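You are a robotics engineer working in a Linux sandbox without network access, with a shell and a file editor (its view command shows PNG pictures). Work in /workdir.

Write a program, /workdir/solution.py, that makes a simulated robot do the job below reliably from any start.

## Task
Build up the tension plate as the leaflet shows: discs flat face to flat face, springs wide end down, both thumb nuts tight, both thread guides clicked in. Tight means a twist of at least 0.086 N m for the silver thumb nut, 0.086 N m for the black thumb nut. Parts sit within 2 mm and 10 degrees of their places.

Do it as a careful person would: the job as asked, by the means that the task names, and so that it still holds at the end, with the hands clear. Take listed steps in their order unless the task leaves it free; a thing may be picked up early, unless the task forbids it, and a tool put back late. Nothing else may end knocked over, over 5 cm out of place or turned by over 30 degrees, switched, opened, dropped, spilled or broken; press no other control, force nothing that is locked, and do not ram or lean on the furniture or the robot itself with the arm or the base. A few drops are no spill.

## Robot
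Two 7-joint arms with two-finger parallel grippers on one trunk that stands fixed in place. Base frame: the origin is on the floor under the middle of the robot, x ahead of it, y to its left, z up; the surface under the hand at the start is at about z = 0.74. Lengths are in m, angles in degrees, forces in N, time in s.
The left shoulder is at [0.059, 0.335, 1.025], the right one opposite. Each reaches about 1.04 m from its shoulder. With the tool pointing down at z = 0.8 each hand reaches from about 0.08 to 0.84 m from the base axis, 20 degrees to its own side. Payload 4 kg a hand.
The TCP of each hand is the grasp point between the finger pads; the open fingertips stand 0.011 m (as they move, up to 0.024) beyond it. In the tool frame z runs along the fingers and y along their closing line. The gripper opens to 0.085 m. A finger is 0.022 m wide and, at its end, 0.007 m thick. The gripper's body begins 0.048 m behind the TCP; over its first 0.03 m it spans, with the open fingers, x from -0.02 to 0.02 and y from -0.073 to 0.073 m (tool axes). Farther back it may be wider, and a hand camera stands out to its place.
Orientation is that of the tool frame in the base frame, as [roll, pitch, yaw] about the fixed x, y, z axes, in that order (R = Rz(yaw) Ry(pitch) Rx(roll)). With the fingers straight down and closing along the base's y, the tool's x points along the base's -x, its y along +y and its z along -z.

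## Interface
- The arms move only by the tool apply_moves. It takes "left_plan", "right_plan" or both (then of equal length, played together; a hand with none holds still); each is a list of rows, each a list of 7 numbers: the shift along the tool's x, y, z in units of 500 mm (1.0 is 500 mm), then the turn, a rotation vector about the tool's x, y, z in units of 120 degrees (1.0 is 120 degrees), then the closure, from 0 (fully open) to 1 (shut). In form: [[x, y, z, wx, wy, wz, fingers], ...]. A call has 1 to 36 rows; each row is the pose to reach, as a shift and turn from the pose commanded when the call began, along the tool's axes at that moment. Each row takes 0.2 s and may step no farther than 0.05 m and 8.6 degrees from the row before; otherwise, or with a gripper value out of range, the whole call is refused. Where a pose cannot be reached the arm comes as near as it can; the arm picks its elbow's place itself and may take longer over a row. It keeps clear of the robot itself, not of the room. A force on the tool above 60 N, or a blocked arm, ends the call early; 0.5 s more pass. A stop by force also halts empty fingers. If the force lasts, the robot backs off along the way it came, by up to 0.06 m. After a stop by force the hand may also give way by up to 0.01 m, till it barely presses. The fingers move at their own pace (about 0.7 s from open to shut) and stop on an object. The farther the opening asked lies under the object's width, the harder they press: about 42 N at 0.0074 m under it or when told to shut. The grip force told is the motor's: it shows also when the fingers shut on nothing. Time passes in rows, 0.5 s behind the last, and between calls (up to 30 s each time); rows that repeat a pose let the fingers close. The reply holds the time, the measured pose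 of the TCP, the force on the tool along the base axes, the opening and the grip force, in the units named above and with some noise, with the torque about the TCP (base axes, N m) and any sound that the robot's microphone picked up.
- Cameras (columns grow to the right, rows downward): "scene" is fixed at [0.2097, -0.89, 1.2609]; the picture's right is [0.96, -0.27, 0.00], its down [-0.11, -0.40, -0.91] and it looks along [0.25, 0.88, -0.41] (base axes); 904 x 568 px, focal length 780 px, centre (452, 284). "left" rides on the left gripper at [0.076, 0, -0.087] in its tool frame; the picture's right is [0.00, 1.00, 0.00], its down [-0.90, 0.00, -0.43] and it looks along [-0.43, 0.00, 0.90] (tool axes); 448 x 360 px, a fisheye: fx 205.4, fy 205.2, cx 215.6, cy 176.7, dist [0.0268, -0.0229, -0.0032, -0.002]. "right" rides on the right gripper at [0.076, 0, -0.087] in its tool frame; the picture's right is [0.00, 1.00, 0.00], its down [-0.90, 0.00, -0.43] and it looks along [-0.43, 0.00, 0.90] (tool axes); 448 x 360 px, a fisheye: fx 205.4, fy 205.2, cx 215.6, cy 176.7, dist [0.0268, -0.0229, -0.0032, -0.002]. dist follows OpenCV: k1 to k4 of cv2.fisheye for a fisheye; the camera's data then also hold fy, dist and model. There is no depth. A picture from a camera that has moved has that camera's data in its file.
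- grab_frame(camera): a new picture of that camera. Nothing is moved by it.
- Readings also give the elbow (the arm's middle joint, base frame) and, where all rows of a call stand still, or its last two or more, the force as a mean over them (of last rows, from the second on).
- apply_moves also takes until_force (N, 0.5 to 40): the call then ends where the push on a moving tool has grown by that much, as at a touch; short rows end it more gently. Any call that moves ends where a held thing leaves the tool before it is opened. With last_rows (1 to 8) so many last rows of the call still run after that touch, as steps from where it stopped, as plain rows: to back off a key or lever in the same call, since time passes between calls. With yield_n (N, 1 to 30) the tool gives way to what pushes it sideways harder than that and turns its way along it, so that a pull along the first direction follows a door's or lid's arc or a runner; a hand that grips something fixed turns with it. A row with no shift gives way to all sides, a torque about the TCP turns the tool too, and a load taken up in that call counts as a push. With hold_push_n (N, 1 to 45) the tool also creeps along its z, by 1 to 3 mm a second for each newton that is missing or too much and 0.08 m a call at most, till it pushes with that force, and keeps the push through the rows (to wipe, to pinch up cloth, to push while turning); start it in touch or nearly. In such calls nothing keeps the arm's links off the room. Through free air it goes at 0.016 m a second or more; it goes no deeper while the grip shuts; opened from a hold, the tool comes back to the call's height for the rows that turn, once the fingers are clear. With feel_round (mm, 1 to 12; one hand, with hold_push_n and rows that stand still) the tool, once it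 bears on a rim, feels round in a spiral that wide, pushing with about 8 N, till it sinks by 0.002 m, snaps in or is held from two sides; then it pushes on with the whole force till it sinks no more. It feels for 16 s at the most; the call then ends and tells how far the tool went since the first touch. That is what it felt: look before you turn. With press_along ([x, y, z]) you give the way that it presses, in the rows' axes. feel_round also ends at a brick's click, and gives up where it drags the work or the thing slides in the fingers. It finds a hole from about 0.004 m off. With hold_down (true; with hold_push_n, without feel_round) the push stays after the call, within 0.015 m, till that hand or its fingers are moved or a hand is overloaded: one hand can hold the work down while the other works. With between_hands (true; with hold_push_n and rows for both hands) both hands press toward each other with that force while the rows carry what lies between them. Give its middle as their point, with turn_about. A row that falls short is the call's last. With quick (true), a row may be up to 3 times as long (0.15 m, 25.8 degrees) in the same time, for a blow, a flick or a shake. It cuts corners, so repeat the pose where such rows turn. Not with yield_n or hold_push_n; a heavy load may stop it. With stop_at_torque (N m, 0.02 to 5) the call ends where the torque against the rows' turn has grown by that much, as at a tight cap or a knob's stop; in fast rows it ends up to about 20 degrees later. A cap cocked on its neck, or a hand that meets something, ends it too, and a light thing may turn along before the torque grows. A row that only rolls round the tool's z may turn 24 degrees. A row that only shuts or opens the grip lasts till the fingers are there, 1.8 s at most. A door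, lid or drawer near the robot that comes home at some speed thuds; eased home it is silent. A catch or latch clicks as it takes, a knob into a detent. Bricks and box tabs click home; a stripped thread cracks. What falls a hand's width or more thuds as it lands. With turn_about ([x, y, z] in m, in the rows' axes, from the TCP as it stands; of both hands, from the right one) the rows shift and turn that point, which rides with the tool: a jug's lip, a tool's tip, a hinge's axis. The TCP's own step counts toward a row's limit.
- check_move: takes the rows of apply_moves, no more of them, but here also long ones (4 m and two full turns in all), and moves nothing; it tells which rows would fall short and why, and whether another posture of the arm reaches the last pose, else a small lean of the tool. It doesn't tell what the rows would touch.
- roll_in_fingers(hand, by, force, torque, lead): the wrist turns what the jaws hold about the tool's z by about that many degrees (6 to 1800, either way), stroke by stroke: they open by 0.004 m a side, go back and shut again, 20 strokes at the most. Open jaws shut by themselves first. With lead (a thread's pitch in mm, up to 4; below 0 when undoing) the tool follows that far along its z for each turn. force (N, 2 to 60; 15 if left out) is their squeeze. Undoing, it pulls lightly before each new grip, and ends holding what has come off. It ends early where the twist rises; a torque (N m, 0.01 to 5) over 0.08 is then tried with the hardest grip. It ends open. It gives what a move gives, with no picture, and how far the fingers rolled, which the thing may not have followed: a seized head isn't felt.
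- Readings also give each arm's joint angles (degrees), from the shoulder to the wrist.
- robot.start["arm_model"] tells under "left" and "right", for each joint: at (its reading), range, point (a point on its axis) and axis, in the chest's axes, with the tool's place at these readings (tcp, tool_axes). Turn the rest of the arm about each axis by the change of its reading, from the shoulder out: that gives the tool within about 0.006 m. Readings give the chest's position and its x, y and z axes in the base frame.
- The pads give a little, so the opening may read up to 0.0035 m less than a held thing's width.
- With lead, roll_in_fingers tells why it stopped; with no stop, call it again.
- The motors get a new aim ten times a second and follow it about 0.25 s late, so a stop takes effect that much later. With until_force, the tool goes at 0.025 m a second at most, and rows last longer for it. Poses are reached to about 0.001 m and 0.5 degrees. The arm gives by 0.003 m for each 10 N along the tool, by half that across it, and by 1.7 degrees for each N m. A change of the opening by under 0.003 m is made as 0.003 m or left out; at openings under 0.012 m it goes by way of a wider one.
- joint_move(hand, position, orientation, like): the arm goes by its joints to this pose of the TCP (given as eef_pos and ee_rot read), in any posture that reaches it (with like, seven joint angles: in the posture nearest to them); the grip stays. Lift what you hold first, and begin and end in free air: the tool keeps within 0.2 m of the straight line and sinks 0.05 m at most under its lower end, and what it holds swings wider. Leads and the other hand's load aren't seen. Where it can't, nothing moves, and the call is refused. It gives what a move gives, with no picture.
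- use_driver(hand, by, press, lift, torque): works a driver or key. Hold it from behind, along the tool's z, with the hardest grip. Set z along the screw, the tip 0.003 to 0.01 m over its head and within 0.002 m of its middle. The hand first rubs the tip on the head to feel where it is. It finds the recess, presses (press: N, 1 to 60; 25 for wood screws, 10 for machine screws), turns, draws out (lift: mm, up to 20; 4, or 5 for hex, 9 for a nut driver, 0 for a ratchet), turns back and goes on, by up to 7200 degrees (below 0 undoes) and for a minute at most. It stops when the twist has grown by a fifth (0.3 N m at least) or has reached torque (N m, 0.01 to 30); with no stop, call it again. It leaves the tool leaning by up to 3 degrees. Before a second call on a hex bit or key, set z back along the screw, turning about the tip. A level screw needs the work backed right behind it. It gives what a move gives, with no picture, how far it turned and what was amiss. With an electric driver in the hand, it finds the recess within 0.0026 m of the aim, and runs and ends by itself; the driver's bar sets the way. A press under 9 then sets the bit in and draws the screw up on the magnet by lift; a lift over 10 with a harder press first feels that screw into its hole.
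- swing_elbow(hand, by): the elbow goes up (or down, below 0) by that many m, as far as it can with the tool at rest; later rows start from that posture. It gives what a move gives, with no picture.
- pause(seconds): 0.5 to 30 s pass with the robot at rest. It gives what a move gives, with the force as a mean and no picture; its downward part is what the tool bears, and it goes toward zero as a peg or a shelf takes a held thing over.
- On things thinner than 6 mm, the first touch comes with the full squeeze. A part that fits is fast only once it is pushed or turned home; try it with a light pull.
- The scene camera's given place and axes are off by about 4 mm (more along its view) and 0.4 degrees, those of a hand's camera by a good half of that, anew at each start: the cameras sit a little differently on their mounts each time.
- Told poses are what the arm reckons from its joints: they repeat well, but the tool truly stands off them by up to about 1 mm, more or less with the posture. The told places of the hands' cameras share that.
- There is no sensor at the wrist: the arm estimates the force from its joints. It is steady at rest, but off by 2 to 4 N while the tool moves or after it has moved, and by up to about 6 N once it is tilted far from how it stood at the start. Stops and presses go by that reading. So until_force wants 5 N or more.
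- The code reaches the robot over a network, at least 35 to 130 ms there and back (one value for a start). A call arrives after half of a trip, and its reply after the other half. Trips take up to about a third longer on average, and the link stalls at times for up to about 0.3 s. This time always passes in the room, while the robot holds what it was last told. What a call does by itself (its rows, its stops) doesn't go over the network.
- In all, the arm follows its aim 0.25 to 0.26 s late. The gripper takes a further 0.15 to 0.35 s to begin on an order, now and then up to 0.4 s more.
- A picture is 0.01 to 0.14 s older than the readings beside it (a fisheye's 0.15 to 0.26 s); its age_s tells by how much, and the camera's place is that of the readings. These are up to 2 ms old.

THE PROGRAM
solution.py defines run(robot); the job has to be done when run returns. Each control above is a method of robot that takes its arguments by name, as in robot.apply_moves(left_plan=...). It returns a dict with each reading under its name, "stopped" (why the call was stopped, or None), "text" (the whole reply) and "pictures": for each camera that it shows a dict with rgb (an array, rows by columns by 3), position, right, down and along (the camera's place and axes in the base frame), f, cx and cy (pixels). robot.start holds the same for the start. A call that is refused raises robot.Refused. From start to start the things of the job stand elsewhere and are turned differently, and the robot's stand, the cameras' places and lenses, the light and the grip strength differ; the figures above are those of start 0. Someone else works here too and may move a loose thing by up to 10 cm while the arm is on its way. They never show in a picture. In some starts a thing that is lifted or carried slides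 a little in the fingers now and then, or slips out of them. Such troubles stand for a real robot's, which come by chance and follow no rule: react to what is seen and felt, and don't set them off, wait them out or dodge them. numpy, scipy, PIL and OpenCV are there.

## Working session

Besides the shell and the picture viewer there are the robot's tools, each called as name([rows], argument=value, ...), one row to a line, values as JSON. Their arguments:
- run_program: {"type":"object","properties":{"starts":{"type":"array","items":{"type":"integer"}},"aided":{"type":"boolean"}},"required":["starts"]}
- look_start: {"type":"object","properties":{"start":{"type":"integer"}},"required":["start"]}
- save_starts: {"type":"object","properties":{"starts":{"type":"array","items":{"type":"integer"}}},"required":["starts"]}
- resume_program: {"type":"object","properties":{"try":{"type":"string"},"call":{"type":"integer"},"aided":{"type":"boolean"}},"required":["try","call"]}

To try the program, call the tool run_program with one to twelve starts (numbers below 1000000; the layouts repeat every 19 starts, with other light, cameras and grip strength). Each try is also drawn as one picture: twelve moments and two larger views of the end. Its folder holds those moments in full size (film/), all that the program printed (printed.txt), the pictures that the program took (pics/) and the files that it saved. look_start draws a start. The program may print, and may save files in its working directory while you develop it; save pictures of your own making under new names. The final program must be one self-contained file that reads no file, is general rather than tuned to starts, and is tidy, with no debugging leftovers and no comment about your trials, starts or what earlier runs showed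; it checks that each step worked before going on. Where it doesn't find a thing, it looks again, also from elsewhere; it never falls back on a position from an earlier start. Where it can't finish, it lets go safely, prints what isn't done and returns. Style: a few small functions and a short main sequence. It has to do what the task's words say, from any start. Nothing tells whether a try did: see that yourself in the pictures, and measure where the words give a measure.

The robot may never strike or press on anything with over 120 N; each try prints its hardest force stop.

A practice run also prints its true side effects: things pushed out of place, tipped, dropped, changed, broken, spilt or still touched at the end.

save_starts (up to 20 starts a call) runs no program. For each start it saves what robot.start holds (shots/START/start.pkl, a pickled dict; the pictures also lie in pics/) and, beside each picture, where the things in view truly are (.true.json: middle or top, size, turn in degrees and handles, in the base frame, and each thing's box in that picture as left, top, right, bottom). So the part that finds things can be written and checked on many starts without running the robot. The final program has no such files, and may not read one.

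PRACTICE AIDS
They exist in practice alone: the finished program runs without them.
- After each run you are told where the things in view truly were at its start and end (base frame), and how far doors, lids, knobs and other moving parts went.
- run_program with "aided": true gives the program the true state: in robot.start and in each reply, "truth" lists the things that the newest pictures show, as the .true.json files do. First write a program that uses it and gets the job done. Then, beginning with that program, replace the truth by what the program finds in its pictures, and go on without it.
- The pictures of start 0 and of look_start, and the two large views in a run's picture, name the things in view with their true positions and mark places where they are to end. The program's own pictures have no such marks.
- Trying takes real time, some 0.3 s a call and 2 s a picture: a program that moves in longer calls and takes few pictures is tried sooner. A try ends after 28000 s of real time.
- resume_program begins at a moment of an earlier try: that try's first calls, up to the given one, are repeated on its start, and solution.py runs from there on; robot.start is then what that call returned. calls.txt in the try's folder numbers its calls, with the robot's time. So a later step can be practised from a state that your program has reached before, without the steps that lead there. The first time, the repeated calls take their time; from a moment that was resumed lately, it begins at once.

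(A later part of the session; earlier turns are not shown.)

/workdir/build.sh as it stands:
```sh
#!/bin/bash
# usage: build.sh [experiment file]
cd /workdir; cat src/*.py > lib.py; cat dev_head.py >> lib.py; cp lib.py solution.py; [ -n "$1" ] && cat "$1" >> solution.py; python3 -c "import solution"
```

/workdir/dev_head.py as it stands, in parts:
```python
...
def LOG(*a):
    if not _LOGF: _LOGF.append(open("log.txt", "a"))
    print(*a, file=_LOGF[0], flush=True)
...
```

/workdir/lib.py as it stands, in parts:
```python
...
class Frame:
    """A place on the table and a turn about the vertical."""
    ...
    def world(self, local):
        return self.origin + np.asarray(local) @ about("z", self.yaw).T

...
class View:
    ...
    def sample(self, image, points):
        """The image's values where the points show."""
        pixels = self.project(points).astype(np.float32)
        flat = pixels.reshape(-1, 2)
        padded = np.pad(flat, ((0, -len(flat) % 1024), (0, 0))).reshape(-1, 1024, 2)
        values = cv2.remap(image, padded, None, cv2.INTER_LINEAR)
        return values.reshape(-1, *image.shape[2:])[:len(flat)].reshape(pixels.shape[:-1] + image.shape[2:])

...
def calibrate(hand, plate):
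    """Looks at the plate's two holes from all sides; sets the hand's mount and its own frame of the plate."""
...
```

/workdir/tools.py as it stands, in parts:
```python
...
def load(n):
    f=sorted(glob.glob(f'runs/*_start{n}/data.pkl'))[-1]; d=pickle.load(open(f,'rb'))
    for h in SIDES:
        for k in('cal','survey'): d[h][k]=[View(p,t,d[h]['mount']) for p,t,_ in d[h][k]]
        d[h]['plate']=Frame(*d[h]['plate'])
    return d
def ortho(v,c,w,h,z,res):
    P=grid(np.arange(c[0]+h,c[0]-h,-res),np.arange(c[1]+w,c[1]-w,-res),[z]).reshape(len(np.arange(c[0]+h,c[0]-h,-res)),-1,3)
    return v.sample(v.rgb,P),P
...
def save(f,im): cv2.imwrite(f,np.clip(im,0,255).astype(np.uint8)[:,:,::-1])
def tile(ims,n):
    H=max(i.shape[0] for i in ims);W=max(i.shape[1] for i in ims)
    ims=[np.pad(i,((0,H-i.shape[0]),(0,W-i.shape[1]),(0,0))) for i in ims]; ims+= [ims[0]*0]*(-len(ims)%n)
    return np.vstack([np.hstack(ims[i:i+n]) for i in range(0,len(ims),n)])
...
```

View /workdir/v/a.png

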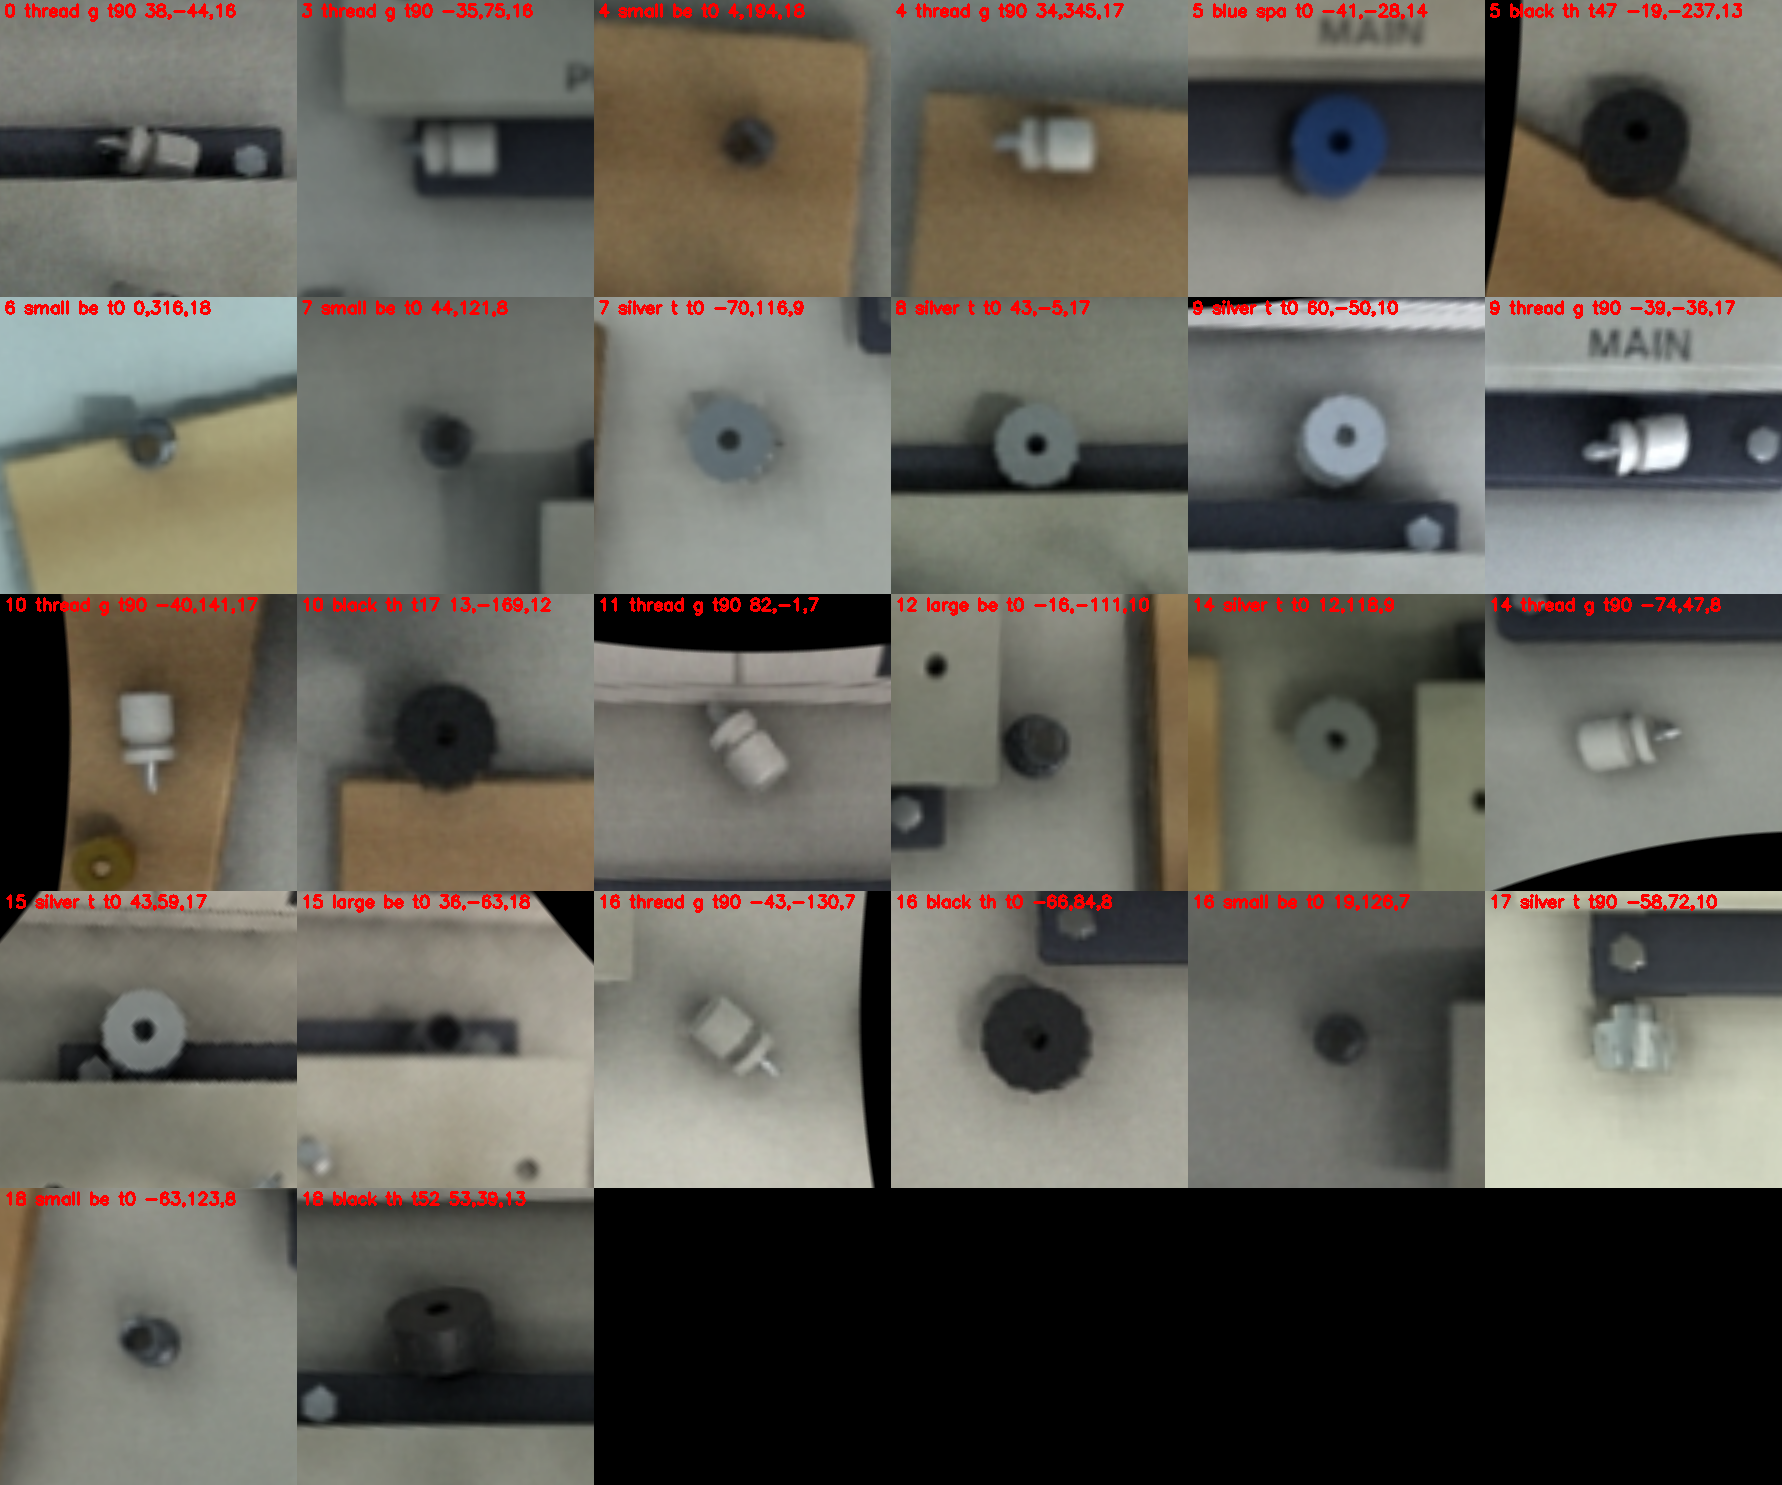

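```bash
cd /workdir
cat > geo3.py <<'E'
from tools import *
# leaflet print and board layout in their own frames
ims=[]
for n in (0,3,18):
    d=load(n); t=[t for t in d['truth'] if t['name']=='leaflet'][0]; F=Frame(np.r_[t['centre'][:2],.74],t['yaw']+90)
    s=np.arange(.30,-.01,-.0005); y=np.arange(.22,-.22,-.0005); lean=np.radians(20)
    P=F.world(np.stack(np.broadcast_arrays((-.0605+s*np.sin(lean))[:,None],y[None],(s*np.cos(lean))[:,None]),-1))
    v=d['right']['cal'][3] if n!=3 else d['left']['cal'][5]
    ims.append(v.sample(v.rgb,P)[300:])
d=load(3); V=d['right']['survey']
for c,z in (([.475,-.3],.751),([.475,-.3],.761)): ims.append(ortho(V[2] if z>.755 else V[7],c,.13,.08,z,.0005)[0])
save('v/a.png',tile(ims,2))
E
python3 geo3.py
```

```text
(no output)
```

View /workdir/v/a.png

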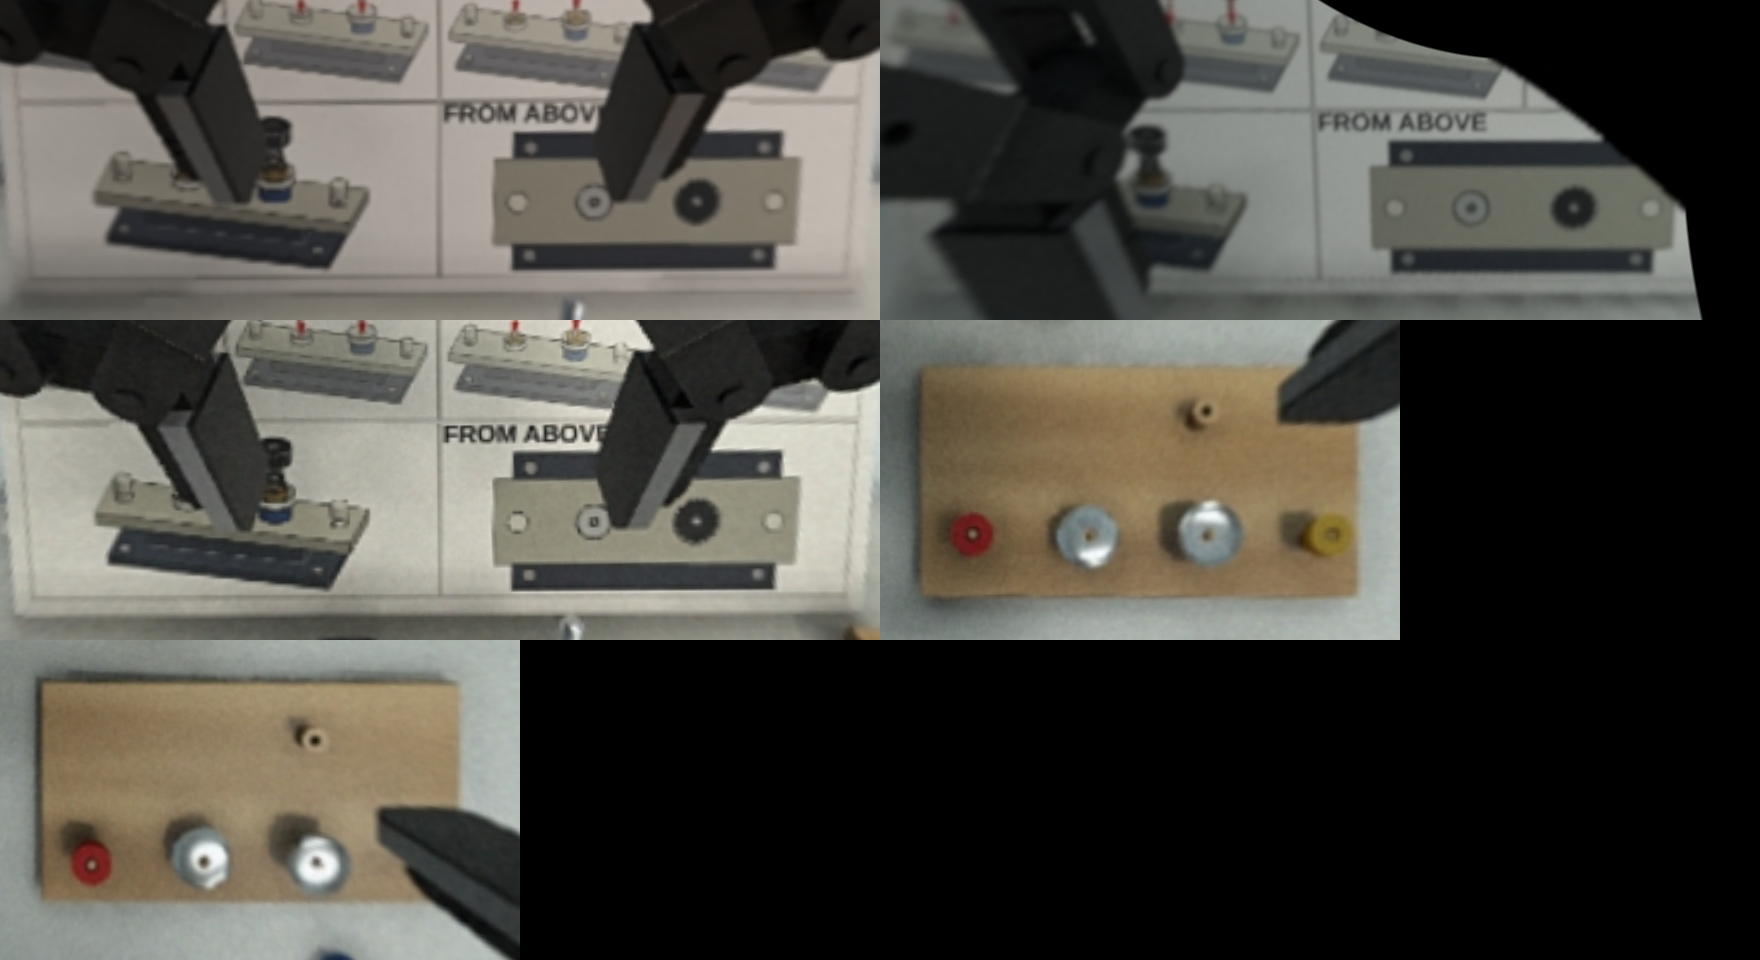

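```bash
cd /workdir && ls && cat build.sh dev_head.py exp_survey.py
```

```text
build.sh
cal1.py
cal2.py
cal6.npy
dev_head.py
exp_survey.py
geo1.py
geo2.py
geo3.py
lib.py
mosaic.py
pics
runs
shots
solution.py
src
start0
t1.py
tab.py
tools.py
v
vis.py
#!/bin/bash
# usage: build.sh [experiment file]
cd /workdir; cat src/*.py > lib.py; cat dev_head.py >> lib.py; cp lib.py solution.py; [ -n "$1" ] && cat "$1" >> solution.py; python3 -c "import solution"
import pickle as _pk, time as _time, traceback as _tb
np.set_printoptions(precision=4, suppress=True, linewidth=200)
_LOGF = []
def LOG(*a):
    if not _LOGF: _LOGF.append(open("log.txt", "a"))
    print(*a, file=_LOGF[0], flush=True)
TRUTH = {}
class Spy:
    def __init__(s, r): s.r, s.start, s.Refused, s.n = r, r.start, r.Refused, 0
    def __getattr__(s, k):
        def f(**kw):
            s.n += 1; t = _time.time()
            r = getattr(s.r, k)(**kw)
            for th in r.get("truth", []) or []: TRUTH[th["name"], tuple(th["centre"])] = th
            h = kw.get("hand") or ("left" if "left_plan" in kw else "right" if "right_plan" in kw else None)
            o = {a: b for a, b in kw.items() if "plan" not in a}
            if k == "grab_frame": LOG(f"#{s.n} look", kw["camera"])
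            elif h and h + "_eef_pos" in r:
                known = ("time", "left_", "right_", "chest", "left joints", "right joints")
                extra = " | ".join(l for l in r["text"].split("\n") if not l.startswith(known))
                LOG(f"#{s.n} t={r['time']} {k[:5]} {h[0]} n={len(kw.get(h+'_plan',[]))}", o or "", r[h + "_eef_pos"], r[h + "_ee_rot"], "F", r[h + "_force"], "w", r[h + "_width"], r[h + "_grip_force"], "j", [round(a) for a in r[h + "_joint angles"]], extra)
            else: LOG(f"#{s.n}", k, o, r["text"][:300].replace("\n", " | "))
            return r
        return f
def DUMP(name, obj): _pk.dump(obj, open(name + ".pkl", "wb"))
def RAW(views): return [(v.picture, v.tool, getattr(v, "mount", None)) for v in views]
def run(robot):
    robot = Spy(robot)
    hands = [Hand(robot, n) for n in ("right", "left")]
    over = []
    for h in hands:
        h.go_home(); h.go(h.aim); over.append(h.look())
    plate, score = find_plate(over); LOG("plate", plate, score)
    out = dict(over=RAW(over), plate0=(plate.origin, plate.yaw))
    for h in hands:
        cal = calibrate(h, plate); views = []
        for x, y in ((30, -40), (30, 100), (30, 240), (30, 380), (30,500), (-130, 500), (-130, 380), (-130, 240), (-130, 100), (-130, -40)):
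            h.go(plate.world(np.array([x, y * h.side, 150]) * MM), 90 * h.side, 0); views.append(h.look())
        h.go([0.34, 0.36 * h.side, 1.0], 20 * h.side)
        out[h.name] = dict(cal=RAW(cal), survey=RAW(views), mount=h.mount, plate=(h.plate.origin, h.plate.yaw))
    out["truth"] = list(TRUTH.values())
    DUMP("data", out)
```

```bash
cd /workdir && cat src/*.py && cat tools.py
```

```text
"""Builds up the thread tension plate in the leaflet's order, finding everything with the hand cameras."""
from dataclasses import dataclass, field
from itertools import product

import cv2
import numpy as np
from scipy import ndimage, optimize
from scipy.spatial.transform import Rotation

MM = 0.001
UP = np.array([0.0, 0.0, 1.0])
TABLE_Z = 0.74
FULL_OPEN = 85.3 * MM
SIDES = {"left": 1, "right": -1}


class Trouble(Exception):
    """A step that could not be done."""


def about(axis, degrees):
    return Rotation.from_euler(axis, degrees, degrees=True).as_matrix()


def tool_axes(yaw, tilt=0.0):
    """Fingers down, camera toward the robot; then leant away from the camera by tilt and turned by yaw."""
    return about("z", yaw) @ about("y", -tilt) @ np.diag([-1.0, 1.0, -1.0])


def unit(v):
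    return v / (np.linalg.norm(v, axis=-1, keepdims=True) + 1e-12)


def grid(xs, ys, zs):
    return np.stack(np.meshgrid(xs, ys, zs, indexing="ij"), -1).reshape(-1, 3).astype(float)


@dataclass
class Frame:
    """A place on the table and a turn about the vertical."""
    origin: np.ndarray
    yaw: float

    def world(self, local):
        return self.origin + np.asarray(local) @ about("z", self.yaw).T

    def local(self, world):
        return (np.asarray(world) - self.origin) @ about("z", self.yaw)


# ---------------------------------------------------------------- pictures

GRIPPER_OUTLINE = np.array([[10, 360], [20, 295], [52, 238], [92, 234], [126, 196], [156, 196], [158, 238], [142, 276],
                            [152, 283], [278, 283], [288, 276], [272, 238], [272, 196], [304, 196], [338, 234],
                            [376, 238], [412, 295], [422, 360]])


class View:
    """One fisheye picture with the place of its camera."""

    def __init__(self, picture, axes, mount):
        self.picture, self.tool = picture, axes
        self.rgb = picture["rgb"].astype(np.float32)
        self.log = np.log(cv2.GaussianBlur(self.rgb, (0, 0), 0.6) + 8)
        self.grey = self.log.mean(2)
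        rows, columns = np.indices(self.grey.shape)
        self.free = (np.hypot(columns - picture["cx"], rows - picture["cy"]) < 1.0 * picture["f"]).astype(np.float32)
        cv2.fillPoly(self.free, [GRIPPER_OUTLINE], 0)
        self.remount(mount)

    def remount(self, mount):
        """Corrects the told place of the camera by a shift and a turn along the tool's axes."""
        told = np.array([self.picture[k] for k in ("right", "down", "along")], float)
        self.eye = self.picture["position"] + self.tool @ mount[:3]
        self.axes = told @ Rotation.from_rotvec(self.tool @ mount[3:]).as_matrix().T

    def project(self, points):
        p, q = self.picture, (points - self.eye) @ self.axes.T
        radius = np.hypot(q[..., 0], q[..., 1]) + 1e-12
        angle = np.arctan2(radius, q[..., 2])
        bent = np.where(angle < 1.3, angle * np.polyval([*p["dist"][::-1], 1], angle ** 2), 9) / radius
        return q[..., :2] * bent[..., None] * [p["f"], p["fy"]] + [p["cx"], p["cy"]]

    def sample(self, image, points):
        """The image's values where the points show."""
        pixels = self.project(points).astype(np.float32)
        flat = pixels.reshape(-1, 2)
        padded = np.pad(flat, ((0, -len(flat) % 1024), (0, 0))).reshape(-1, 1024, 2)
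        values = cv2.remap(image, padded, None, cv2.INTER_LINEAR)
        return values.reshape(-1, *image.shape[2:])[:len(flat)].reshape(pixels.shape[:-1] + image.shape[2:])

    def shows(self, points):
        return self.sample(self.free, points) > 0.99


# ---------------------------------------------------------------- motion

class Hand:
    """One arm, moved by absolute poses: a place, a yaw and a tilt."""

    def __init__(self, robot, name):
        self.robot, self.name, self.side = robot, name, SIDES[name]
        self.reply, self.opening, self.mount = robot.start, FULL_OPEN, np.zeros(6)
        self.yaw = self.tilt = 0.0
        self.take_up()

    def read(self, key):
        return self.reply[f"{self.name}_{key}"]

    @property
    def place(self):
        return np.array(self.read("eef_pos"))

    @property
    def axes(self):
        return about("xyz", self.read("ee_rot"))

    def take_up(self):
        """Starts over from the measured pose where the commanded one is no longer known."""
        self.aim, self.aim_axes, self.settled = self.place, self.axes, 0

    def call(self, control, **arguments):
        self.reply = getattr(self.robot, control)(hand=self.name, **arguments)
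        self.take_up()
        return self.reply

    def rows(self, poses):
        closure = float(np.clip(1 - self.opening / FULL_OPEN, 0, 1))
        return [[*((place - self.aim) @ self.aim_axes / 0.5),
                 *(Rotation.from_matrix(self.aim_axes.T @ axes).as_rotvec(degrees=True) / 120), closure]
                for place, axes in poses]

    def play(self, poses, **options):
        """Runs the poses as one call and tells whether the last was reached."""
        self.reply = self.robot.apply_moves(**{f"{self.name}_plan": self.rows(poses)}, **options)
        self.aim, self.aim_axes = poses[-1]
        miss, twist = self.place - self.aim, Rotation.from_matrix(self.axes @ self.aim_axes.T)
        if self.reply["stopped"] or np.linalg.norm(miss) > 3 * MM or twist.magnitude() > np.radians(1.5):
            self.take_up()
            return False
        self.settled += 1
        share = 1 / min(self.settled + 1, 6)
        self.aim = self.aim + share * miss
        self.aim_axes = Rotation.from_rotvec(share * twist.as_rotvec()).as_matrix() @ self.aim_axes
        return True

    def path(self, place, yaw, tilt, step):
        rest = Rotation.from_matrix(tool_axes(self.yaw, self.tilt).T @ self.aim_axes).as_rotvec()
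        turn = np.hypot(yaw - self.yaw, tilt - self.tilt) + np.degrees(np.linalg.norm(rest))
        count = int(max(np.linalg.norm(place - self.aim) / step, turn / 8)) + 1
        return [(self.aim + s * (place - self.aim),
                 tool_axes(self.yaw + s * (yaw - self.yaw), self.tilt + s * (tilt - self.tilt))
                 @ Rotation.from_rotvec((1 - s) * rest).as_matrix()) for s in np.arange(1, count + 1) / count]

    def go(self, place, yaw=None, tilt=None, step=40 * MM, rest=2, **options):
        """A straight move; tells whether the pose was reached."""
        yaw, tilt = self.yaw if yaw is None else yaw, self.tilt if tilt is None else tilt
        poses = self.path(np.asarray(place, float), yaw, tilt, step)
        calls = [poses[i:i + 20] for i in range(0, len(poses), 20)]
        calls[-1] = calls[-1] + [poses[-1]] * rest
        for part in calls:
            if not self.play(part, **options):
                self.find_angles(part[-1][1], (yaw + self.yaw) / 2)
                return False
        self.yaw, self.tilt = yaw, tilt
        return True

    def find_angles(self, _, near):
        closing = self.axes[:, 1]
        self.yaw = near + (np.degrees(np.arctan2(-closing[0], closing[1])) - near + 180) % 360 - 180
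        forward = about("z", -self.yaw) @ self.axes[:, 2]
        self.tilt = np.degrees(np.arctan2(forward[0], -forward[2]))

    def fingers(self, opening):
        self.opening = opening
        self.play([(self.aim, self.aim_axes)] * 3)
        return self.read("width")

    def look(self):
        picture = self.robot.grab_frame(camera=self.name)["pictures"][self.name]
        return View(picture, self.axes, self.mount)

    def go_home(self):
        """Brings the arm into its working posture, elbow up and out, beside the work."""
        place, yaw = [0.34, 0.26 * self.side, 1.0], 20.0 * self.side
        angles = Rotation.from_matrix(tool_axes(yaw)).as_euler("xyz", degrees=True)
        self.call("joint_move", position=place, orientation=list(angles), like=[-20, 10, -30, 105, 10, 70, 130])
        self.yaw, self.tilt = yaw, 0.0


# ---------------------------------------------------------------- the fixed things

PLATE_TOP = 34 * MM
HOLES = np.array([[0, 82, 34], [0, -82, 34]]) * MM


def contrast(views, images, frames, inside, outside):
    """For each frame: by how much the images are higher at a pattern's inside points than at its outside ones."""
    angles = np.radians(frames[:, 2])[:, None]
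    total = np.zeros(len(frames))
    for view, image in zip(views, images):
        means, shares = [], []
        for x, y, z in (inside.T, outside.T):
            points = np.stack([frames[:, :1] + x * np.cos(angles) - y * np.sin(angles),
                               frames[:, 1:2] + x * np.sin(angles) + y * np.cos(angles), TABLE_Z + z + 0 * angles], -1)
            value, shown = np.moveaxis(view.sample(np.dstack([image * view.free, view.free]), points), -1, 0)
            means.append(value.sum(1) / (shown.sum(1) + 1e-6))
            shares.append(shown.mean(1))
        total += (means[0] - means[1]) * np.minimum(*shares)
    return total / len(views)


def fit_pattern(views, images, frames, inside, outside, step):
    """The best of the frames (x, y, yaw) for a pattern, refined on ever finer grids; also its contrast."""
    for _ in range(6):
        scores = np.concatenate([contrast(views, images, frames[i:i + 4000], inside, outside)
                                 for i in range(0, len(frames), 4000)])
        best, step = frames[scores.argmax()], np.asarray(step) / 2
        frames = best + grid(*[np.arange(-2, 3)] * 3) * step
    return Frame(np.array([best[0], best[1], TABLE_Z]), best[2]), scores.max()


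def darkness(view):
    """1 where the picture is far darker than the table, 0 where it is about as light."""
    return np.clip((np.percentile(view.grey[view.free > 0], 70) - view.grey - 0.3) / 0.5, 0, 1).astype(np.float32)


def find_plate(views):
    """The plate, by the dark ledge of its base between the light table and the light top."""
    along = np.linspace(-81, 81, 12)
    ledge = grid([-42, -37, -32], along, [8]) * MM
    around = np.vstack([grid([-51], along, [0]), grid([-24], along, [34]), grid([-42, -38, -34, -30], [-91, 91], [0])]) * MM
    frames = grid(np.arange(0.36, 0.70, 0.004), np.arange(-0.2, 0.25, 0.008), [-10, -5, 0, 5, 10])
    return fit_pattern(views, [darkness(v) for v in views], frames, ledge, around, [0.004, 0.008, 5])


def find_hole(view, place, reach):
    """The middle of the small dark hole near a place on the plate's top, or None."""
    steps = np.arange(-reach - 5 * MM, reach + 5 * MM, 0.25 * MM)
    points = (place + grid(steps, steps, [0])).reshape(len(steps), len(steps), 3)
    patch = view.sample(view.rgb, points).mean(2)
    spot = ndimage.gaussian_filter(patch, 5) / ndimage.median_filter(patch[::4, ::4], 11).repeat(4, 0).repeat(4, 1)[:len(patch), :len(patch)]
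    inner = np.linalg.norm(points - place, axis=-1) < reach
    centre = points[inner][spot[inner].argmin()]
    for _ in range(3):
        distance = np.linalg.norm(points - centre, axis=-1)
        ring = (distance > 3.8 * MM) & (distance < 5 * MM)
        level = np.median(patch[ring])
        weight = np.clip(0.85 * level - patch, 0, None) * (distance < 3.8 * MM)
        centre = np.average(points.reshape(-1, 3), 0, weight.ravel() + 1e-9)
    clean = patch[ring].std() < 0.12 * level and patch[distance < 1 * MM].mean() < 0.7 * level
    return centre if clean and view.shows(points[ring]).all() else None


def fit_mount(sightings, plate):
    """Solves for the camera's mount and the plate's frame from (view, hole number, pixel) sightings."""
    def errors(x):
        holes = Frame(x[6:9], x[9]).world(HOLES)
        for view, _, _ in sightings:
            view.remount(x[:6])
        return np.concatenate([view.project(holes[k]) - pixel for view, k, pixel in sightings]
                              + [x[:3] / (20 * MM), x[3:6] / 0.03])
    fit = optimize.least_squares(errors, np.r_[np.zeros(6), plate.origin, plate.yaw], loss="soft_l1", f_scale=0.3,
                                 x_scale=[MM] * 9 + [0.3])
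    return fit.x[:6], Frame(fit.x[6:9], fit.x[9]), errors(fit.x)[:-6]


def calibrate(hand, plate):
    """Looks at the plate's two holes from all sides; sets the hand's mount and its own frame of the plate."""
    views = []
    for x, y, z, yaw, tilt in ((-40, 0, 140, 0, 0), (-10, 45, 115, 0, 0), (-10, -45, 115, 0, 0), (0, 0, 125, 0, 25),
                               (-60, 0, 120, 45, 0), (-30, 0, 130, 90, 0), (-60, 0, 130, 135, 0), (-60, 0, 125, 180, 0),
                               (-40, 0, 125, 180, -25)):
        hand.go(plate.world(np.array([x, y * hand.side, z]) * MM), yaw * hand.side, tilt)
        views.append(hand.look())
    for reach in (9 * MM, 3 * MM):
        found = [(view, k, find_hole(view, hole, reach)) for view in views for k, hole in enumerate(plate.world(HOLES))]
        sightings = [(view, k, view.project(centre)) for view, k, centre in found if centre is not None]
        hand.mount, plate, errors = fit_mount(sightings, plate)
        for view in views:
            view.remount(hand.mount)
    LOG("calib", hand.name, len(sightings), hand.mount * 1000, plate, errors.std())
    hand.plate = plate
    return views

from lib import *
import pickle,glob,sys
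def load(n):
    f=sorted(glob.glob(f'runs/*_start{n}/data.pkl'))[-1]; d=pickle.load(open(f,'rb'))
    for h in SIDES:
        for k in('cal','survey'): d[h][k]=[View(p,t,d[h]['mount']) for p,t,_ in d[h][k]]
        d[h]['plate']=Frame(*d[h]['plate'])
    return d
def ortho(v,c,w,h,z,res):
    P=grid(np.arange(c[0]+h,c[0]-h,-res),np.arange(c[1]+w,c[1]-w,-res),[z]).reshape(len(np.arange(c[0]+h,c[0]-h,-res)),-1,3)
    return v.sample(v.rgb,P),P
def mosaic(V,c,w=.56,h=.2,z=.745,res=.00125):
    best=None
    for v in V:
        im,P=ortho(v,c,w,h,z,res); d=P-v.eye; s=-d[...,2]/(d**2).sum(-1)*v.shows(P)
        if best is None: best=s;out=im
        else: k=s>best; out[k]=im[k]; best=np.maximum(best,s)
    return out
def save(f,im): cv2.imwrite(f,np.clip(im,0,255).astype(np.uint8)[:,:,::-1])
def tile(ims,n):
    H=max(i.shape[0] for i in ims);W=max(i.shape[1] for i in ims)
    ims=[np.pad(i,((0,H-i.shape[0]),(0,W-i.shape[1]),(0,0))) for i in ims]; ims+= [ims[0]*0]*(-len(ims)%n)
    return np.vstack([np.hstack(ims[i:i+n]) for i in range(0,len(ims),n)])
def label(im,t):
    im=np.ascontiguousarray(np.clip(im,0,255).astype(np.uint8)); cv2.putText(im,str(t),(4,16),0,.55,(255,0,0),2); return im
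def crop(v,P,r=30,k=5):
    u=v.project(np.array(P)); M=np.array([[1/k,0,u[0]-r],[0,1/k,u[1]-r]])
    return cv2.warpAffine(v.rgb,M,(int(2*r*k),int(2*r*k)),flags=cv2.INTER_CUBIC|cv2.WARP_INVERSE_MAP),lambda Q:((v.project(np.asarray(Q))-u+r)*k)
```

View /workdir/start0/pics/000_scene.png

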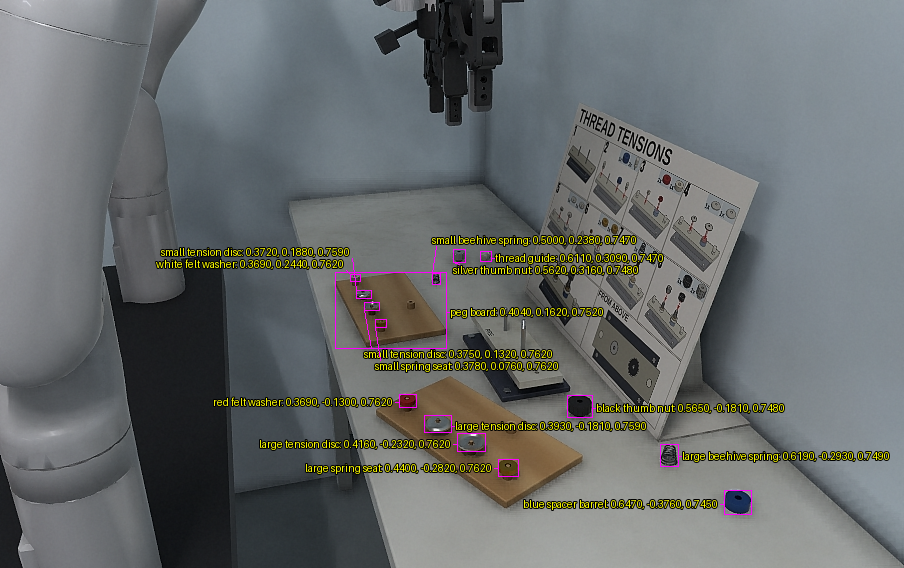

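```bash
cd /workdir && ls v runs | head -80; python3 -c "
from tools import *
d=load(1)
for t in d['truth']: print(t)
"
```

```text
runs:
002_start6
003_start6
004_start0
004_start17
004_start18
004_start5
005_start18
005_start5
006_start0
006_start1
006_start2
006_start3
006_start4
006_start6
006_start7
006_start8
006_start9
007_start10
007_start11
007_start12
007_start13
007_start14
007_start15
007_start16
007_start17

v:
a.png
b.png
m0.png
m1.png
m2.png
{'name': 'white felt washer', 'centre': [0.405, 0.416, 0.762], 'size': [0.015, 0.015, 0.005], 'yaw': 101.0, 'tilt': 0, 'foot_top_z': [0.76, 0.765]}
{'name': 'small tension disc', 'centre': [0.416, 0.361, 0.759], 'size': [0.023, 0.022, 0.004], 'yaw': 101.0, 'tilt': 180, 'foot_top_z': [0.757, 0.762]}
{'name': 'small tension disc', 'centre': [0.426, 0.306, 0.762], 'size': [0.023, 0.022, 0.004], 'yaw': 101.0, 'tilt': 0, 'foot_top_z': [0.76, 0.764]}
{'name': 'small spring seat', 'centre': [0.436, 0.251, 0.762], 'size': [0.015, 0.015, 0.005], 'yaw': 101.0, 'tilt': 0, 'foot_top_z': [0.76, 0.765]}
{'name': 'small beehive spring', 'centre': [0.33, 0.265, 0.747], 'size': [0.015, 0.015, 0.014], 'yaw': -5.0, 'tilt': 0, 'foot_top_z': [0.74, 0.754]}
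{'name': 'blue spacer barrel', 'centre': [0.384, 0.065, 0.745], 'size': [0.024, 0.024, 0.01], 'yaw': 41.0, 'tilt': 0, 'foot_top_z': [0.74, 0.75]}
{'name': 'red felt washer', 'centre': [0.42, -0.11, 0.762], 'size': [0.02, 0.02, 0.005], 'yaw': 92.0, 'tilt': 0, 'foot_top_z': [0.76, 0.765]}
{'name': 'large tension disc', 'centre': [0.422, -0.166, 0.759], 'size': [0.03, 0.029, 0.004], 'yaw': 92.0, 'tilt': 180, 'foot_top_z': [0.757, 0.762]}
{'name': 'large tension disc', 'centre': [0.424, -0.222, 0.762], 'size': [0.03, 0.029, 0.004], 'yaw': 92.0, 'tilt': 0, 'foot_top_z': [0.76, 0.764]}
{'name': 'large spring seat', 'centre': [0.426, -0.278, 0.762], 'size': [0.02, 0.02, 0.005], 'yaw': 92.0, 'tilt': 0, 'foot_top_z': [0.76, 0.765]}
{'name': 'large beehive spring', 'centre': [0.599, -0.317, 0.749], 'size': [0.019, 0.019, 0.018], 'yaw': -44.0, 'tilt': 0, 'foot_top_z': [0.74, 0.758]}
{'name': 'silver thumb nut', 'centre': [0.323, 0.054, 0.748], 'size': [0.021, 0.021, 0.017], 'yaw': 60.0, 'tilt': 0, 'foot_top_z': [0.74, 0.757]}
{'name': 'thread guide', 'centre': [0.361, 0.132, 0.747], 'size': [0.013, 0.013, 0.026], 'yaw': 104.0, 'tilt': 90, 'foot_top_z': [0.74, 0.753]}
{'name': 'black thumb nut', 'centre': [0.355, -0.211, 0.748], 'size': [0.028, 0.028, 0.017], 'yaw': 108.0, 'tilt': 0, 'foot_top_z': [0.74, 0.757]}
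{'name': 'thread guide', 'centre': [0.319, -0.069, 0.747], 'size': [0.013, 0.013, 0.026], 'yaw': 7.0, 'tilt': 90, 'foot_top_z': [0.74, 0.753]}
{'name': 'peg board', 'centre': [0.453, -0.193, 0.752], 'size': [0.22, 0.116, 0.025], 'yaw': -88.0, 'tilt': 0, 'foot_top_z': [0.74, 0.765]}
{'name': 'leaflet', 'centre': [0.62, 0.048, 0.887], 'size': [0.42, 0.121, 0.295], 'yaw': -86.0, 'tilt': 0, 'foot_top_z': [0.74, 1.035]}
{'name': 'peg board', 'centre': [0.45, 0.339, 0.752], 'size': [0.22, 0.116, 0.025], 'yaw': -79.0, 'tilt': 0, 'foot_top_z': [0.74, 0.765]}
```

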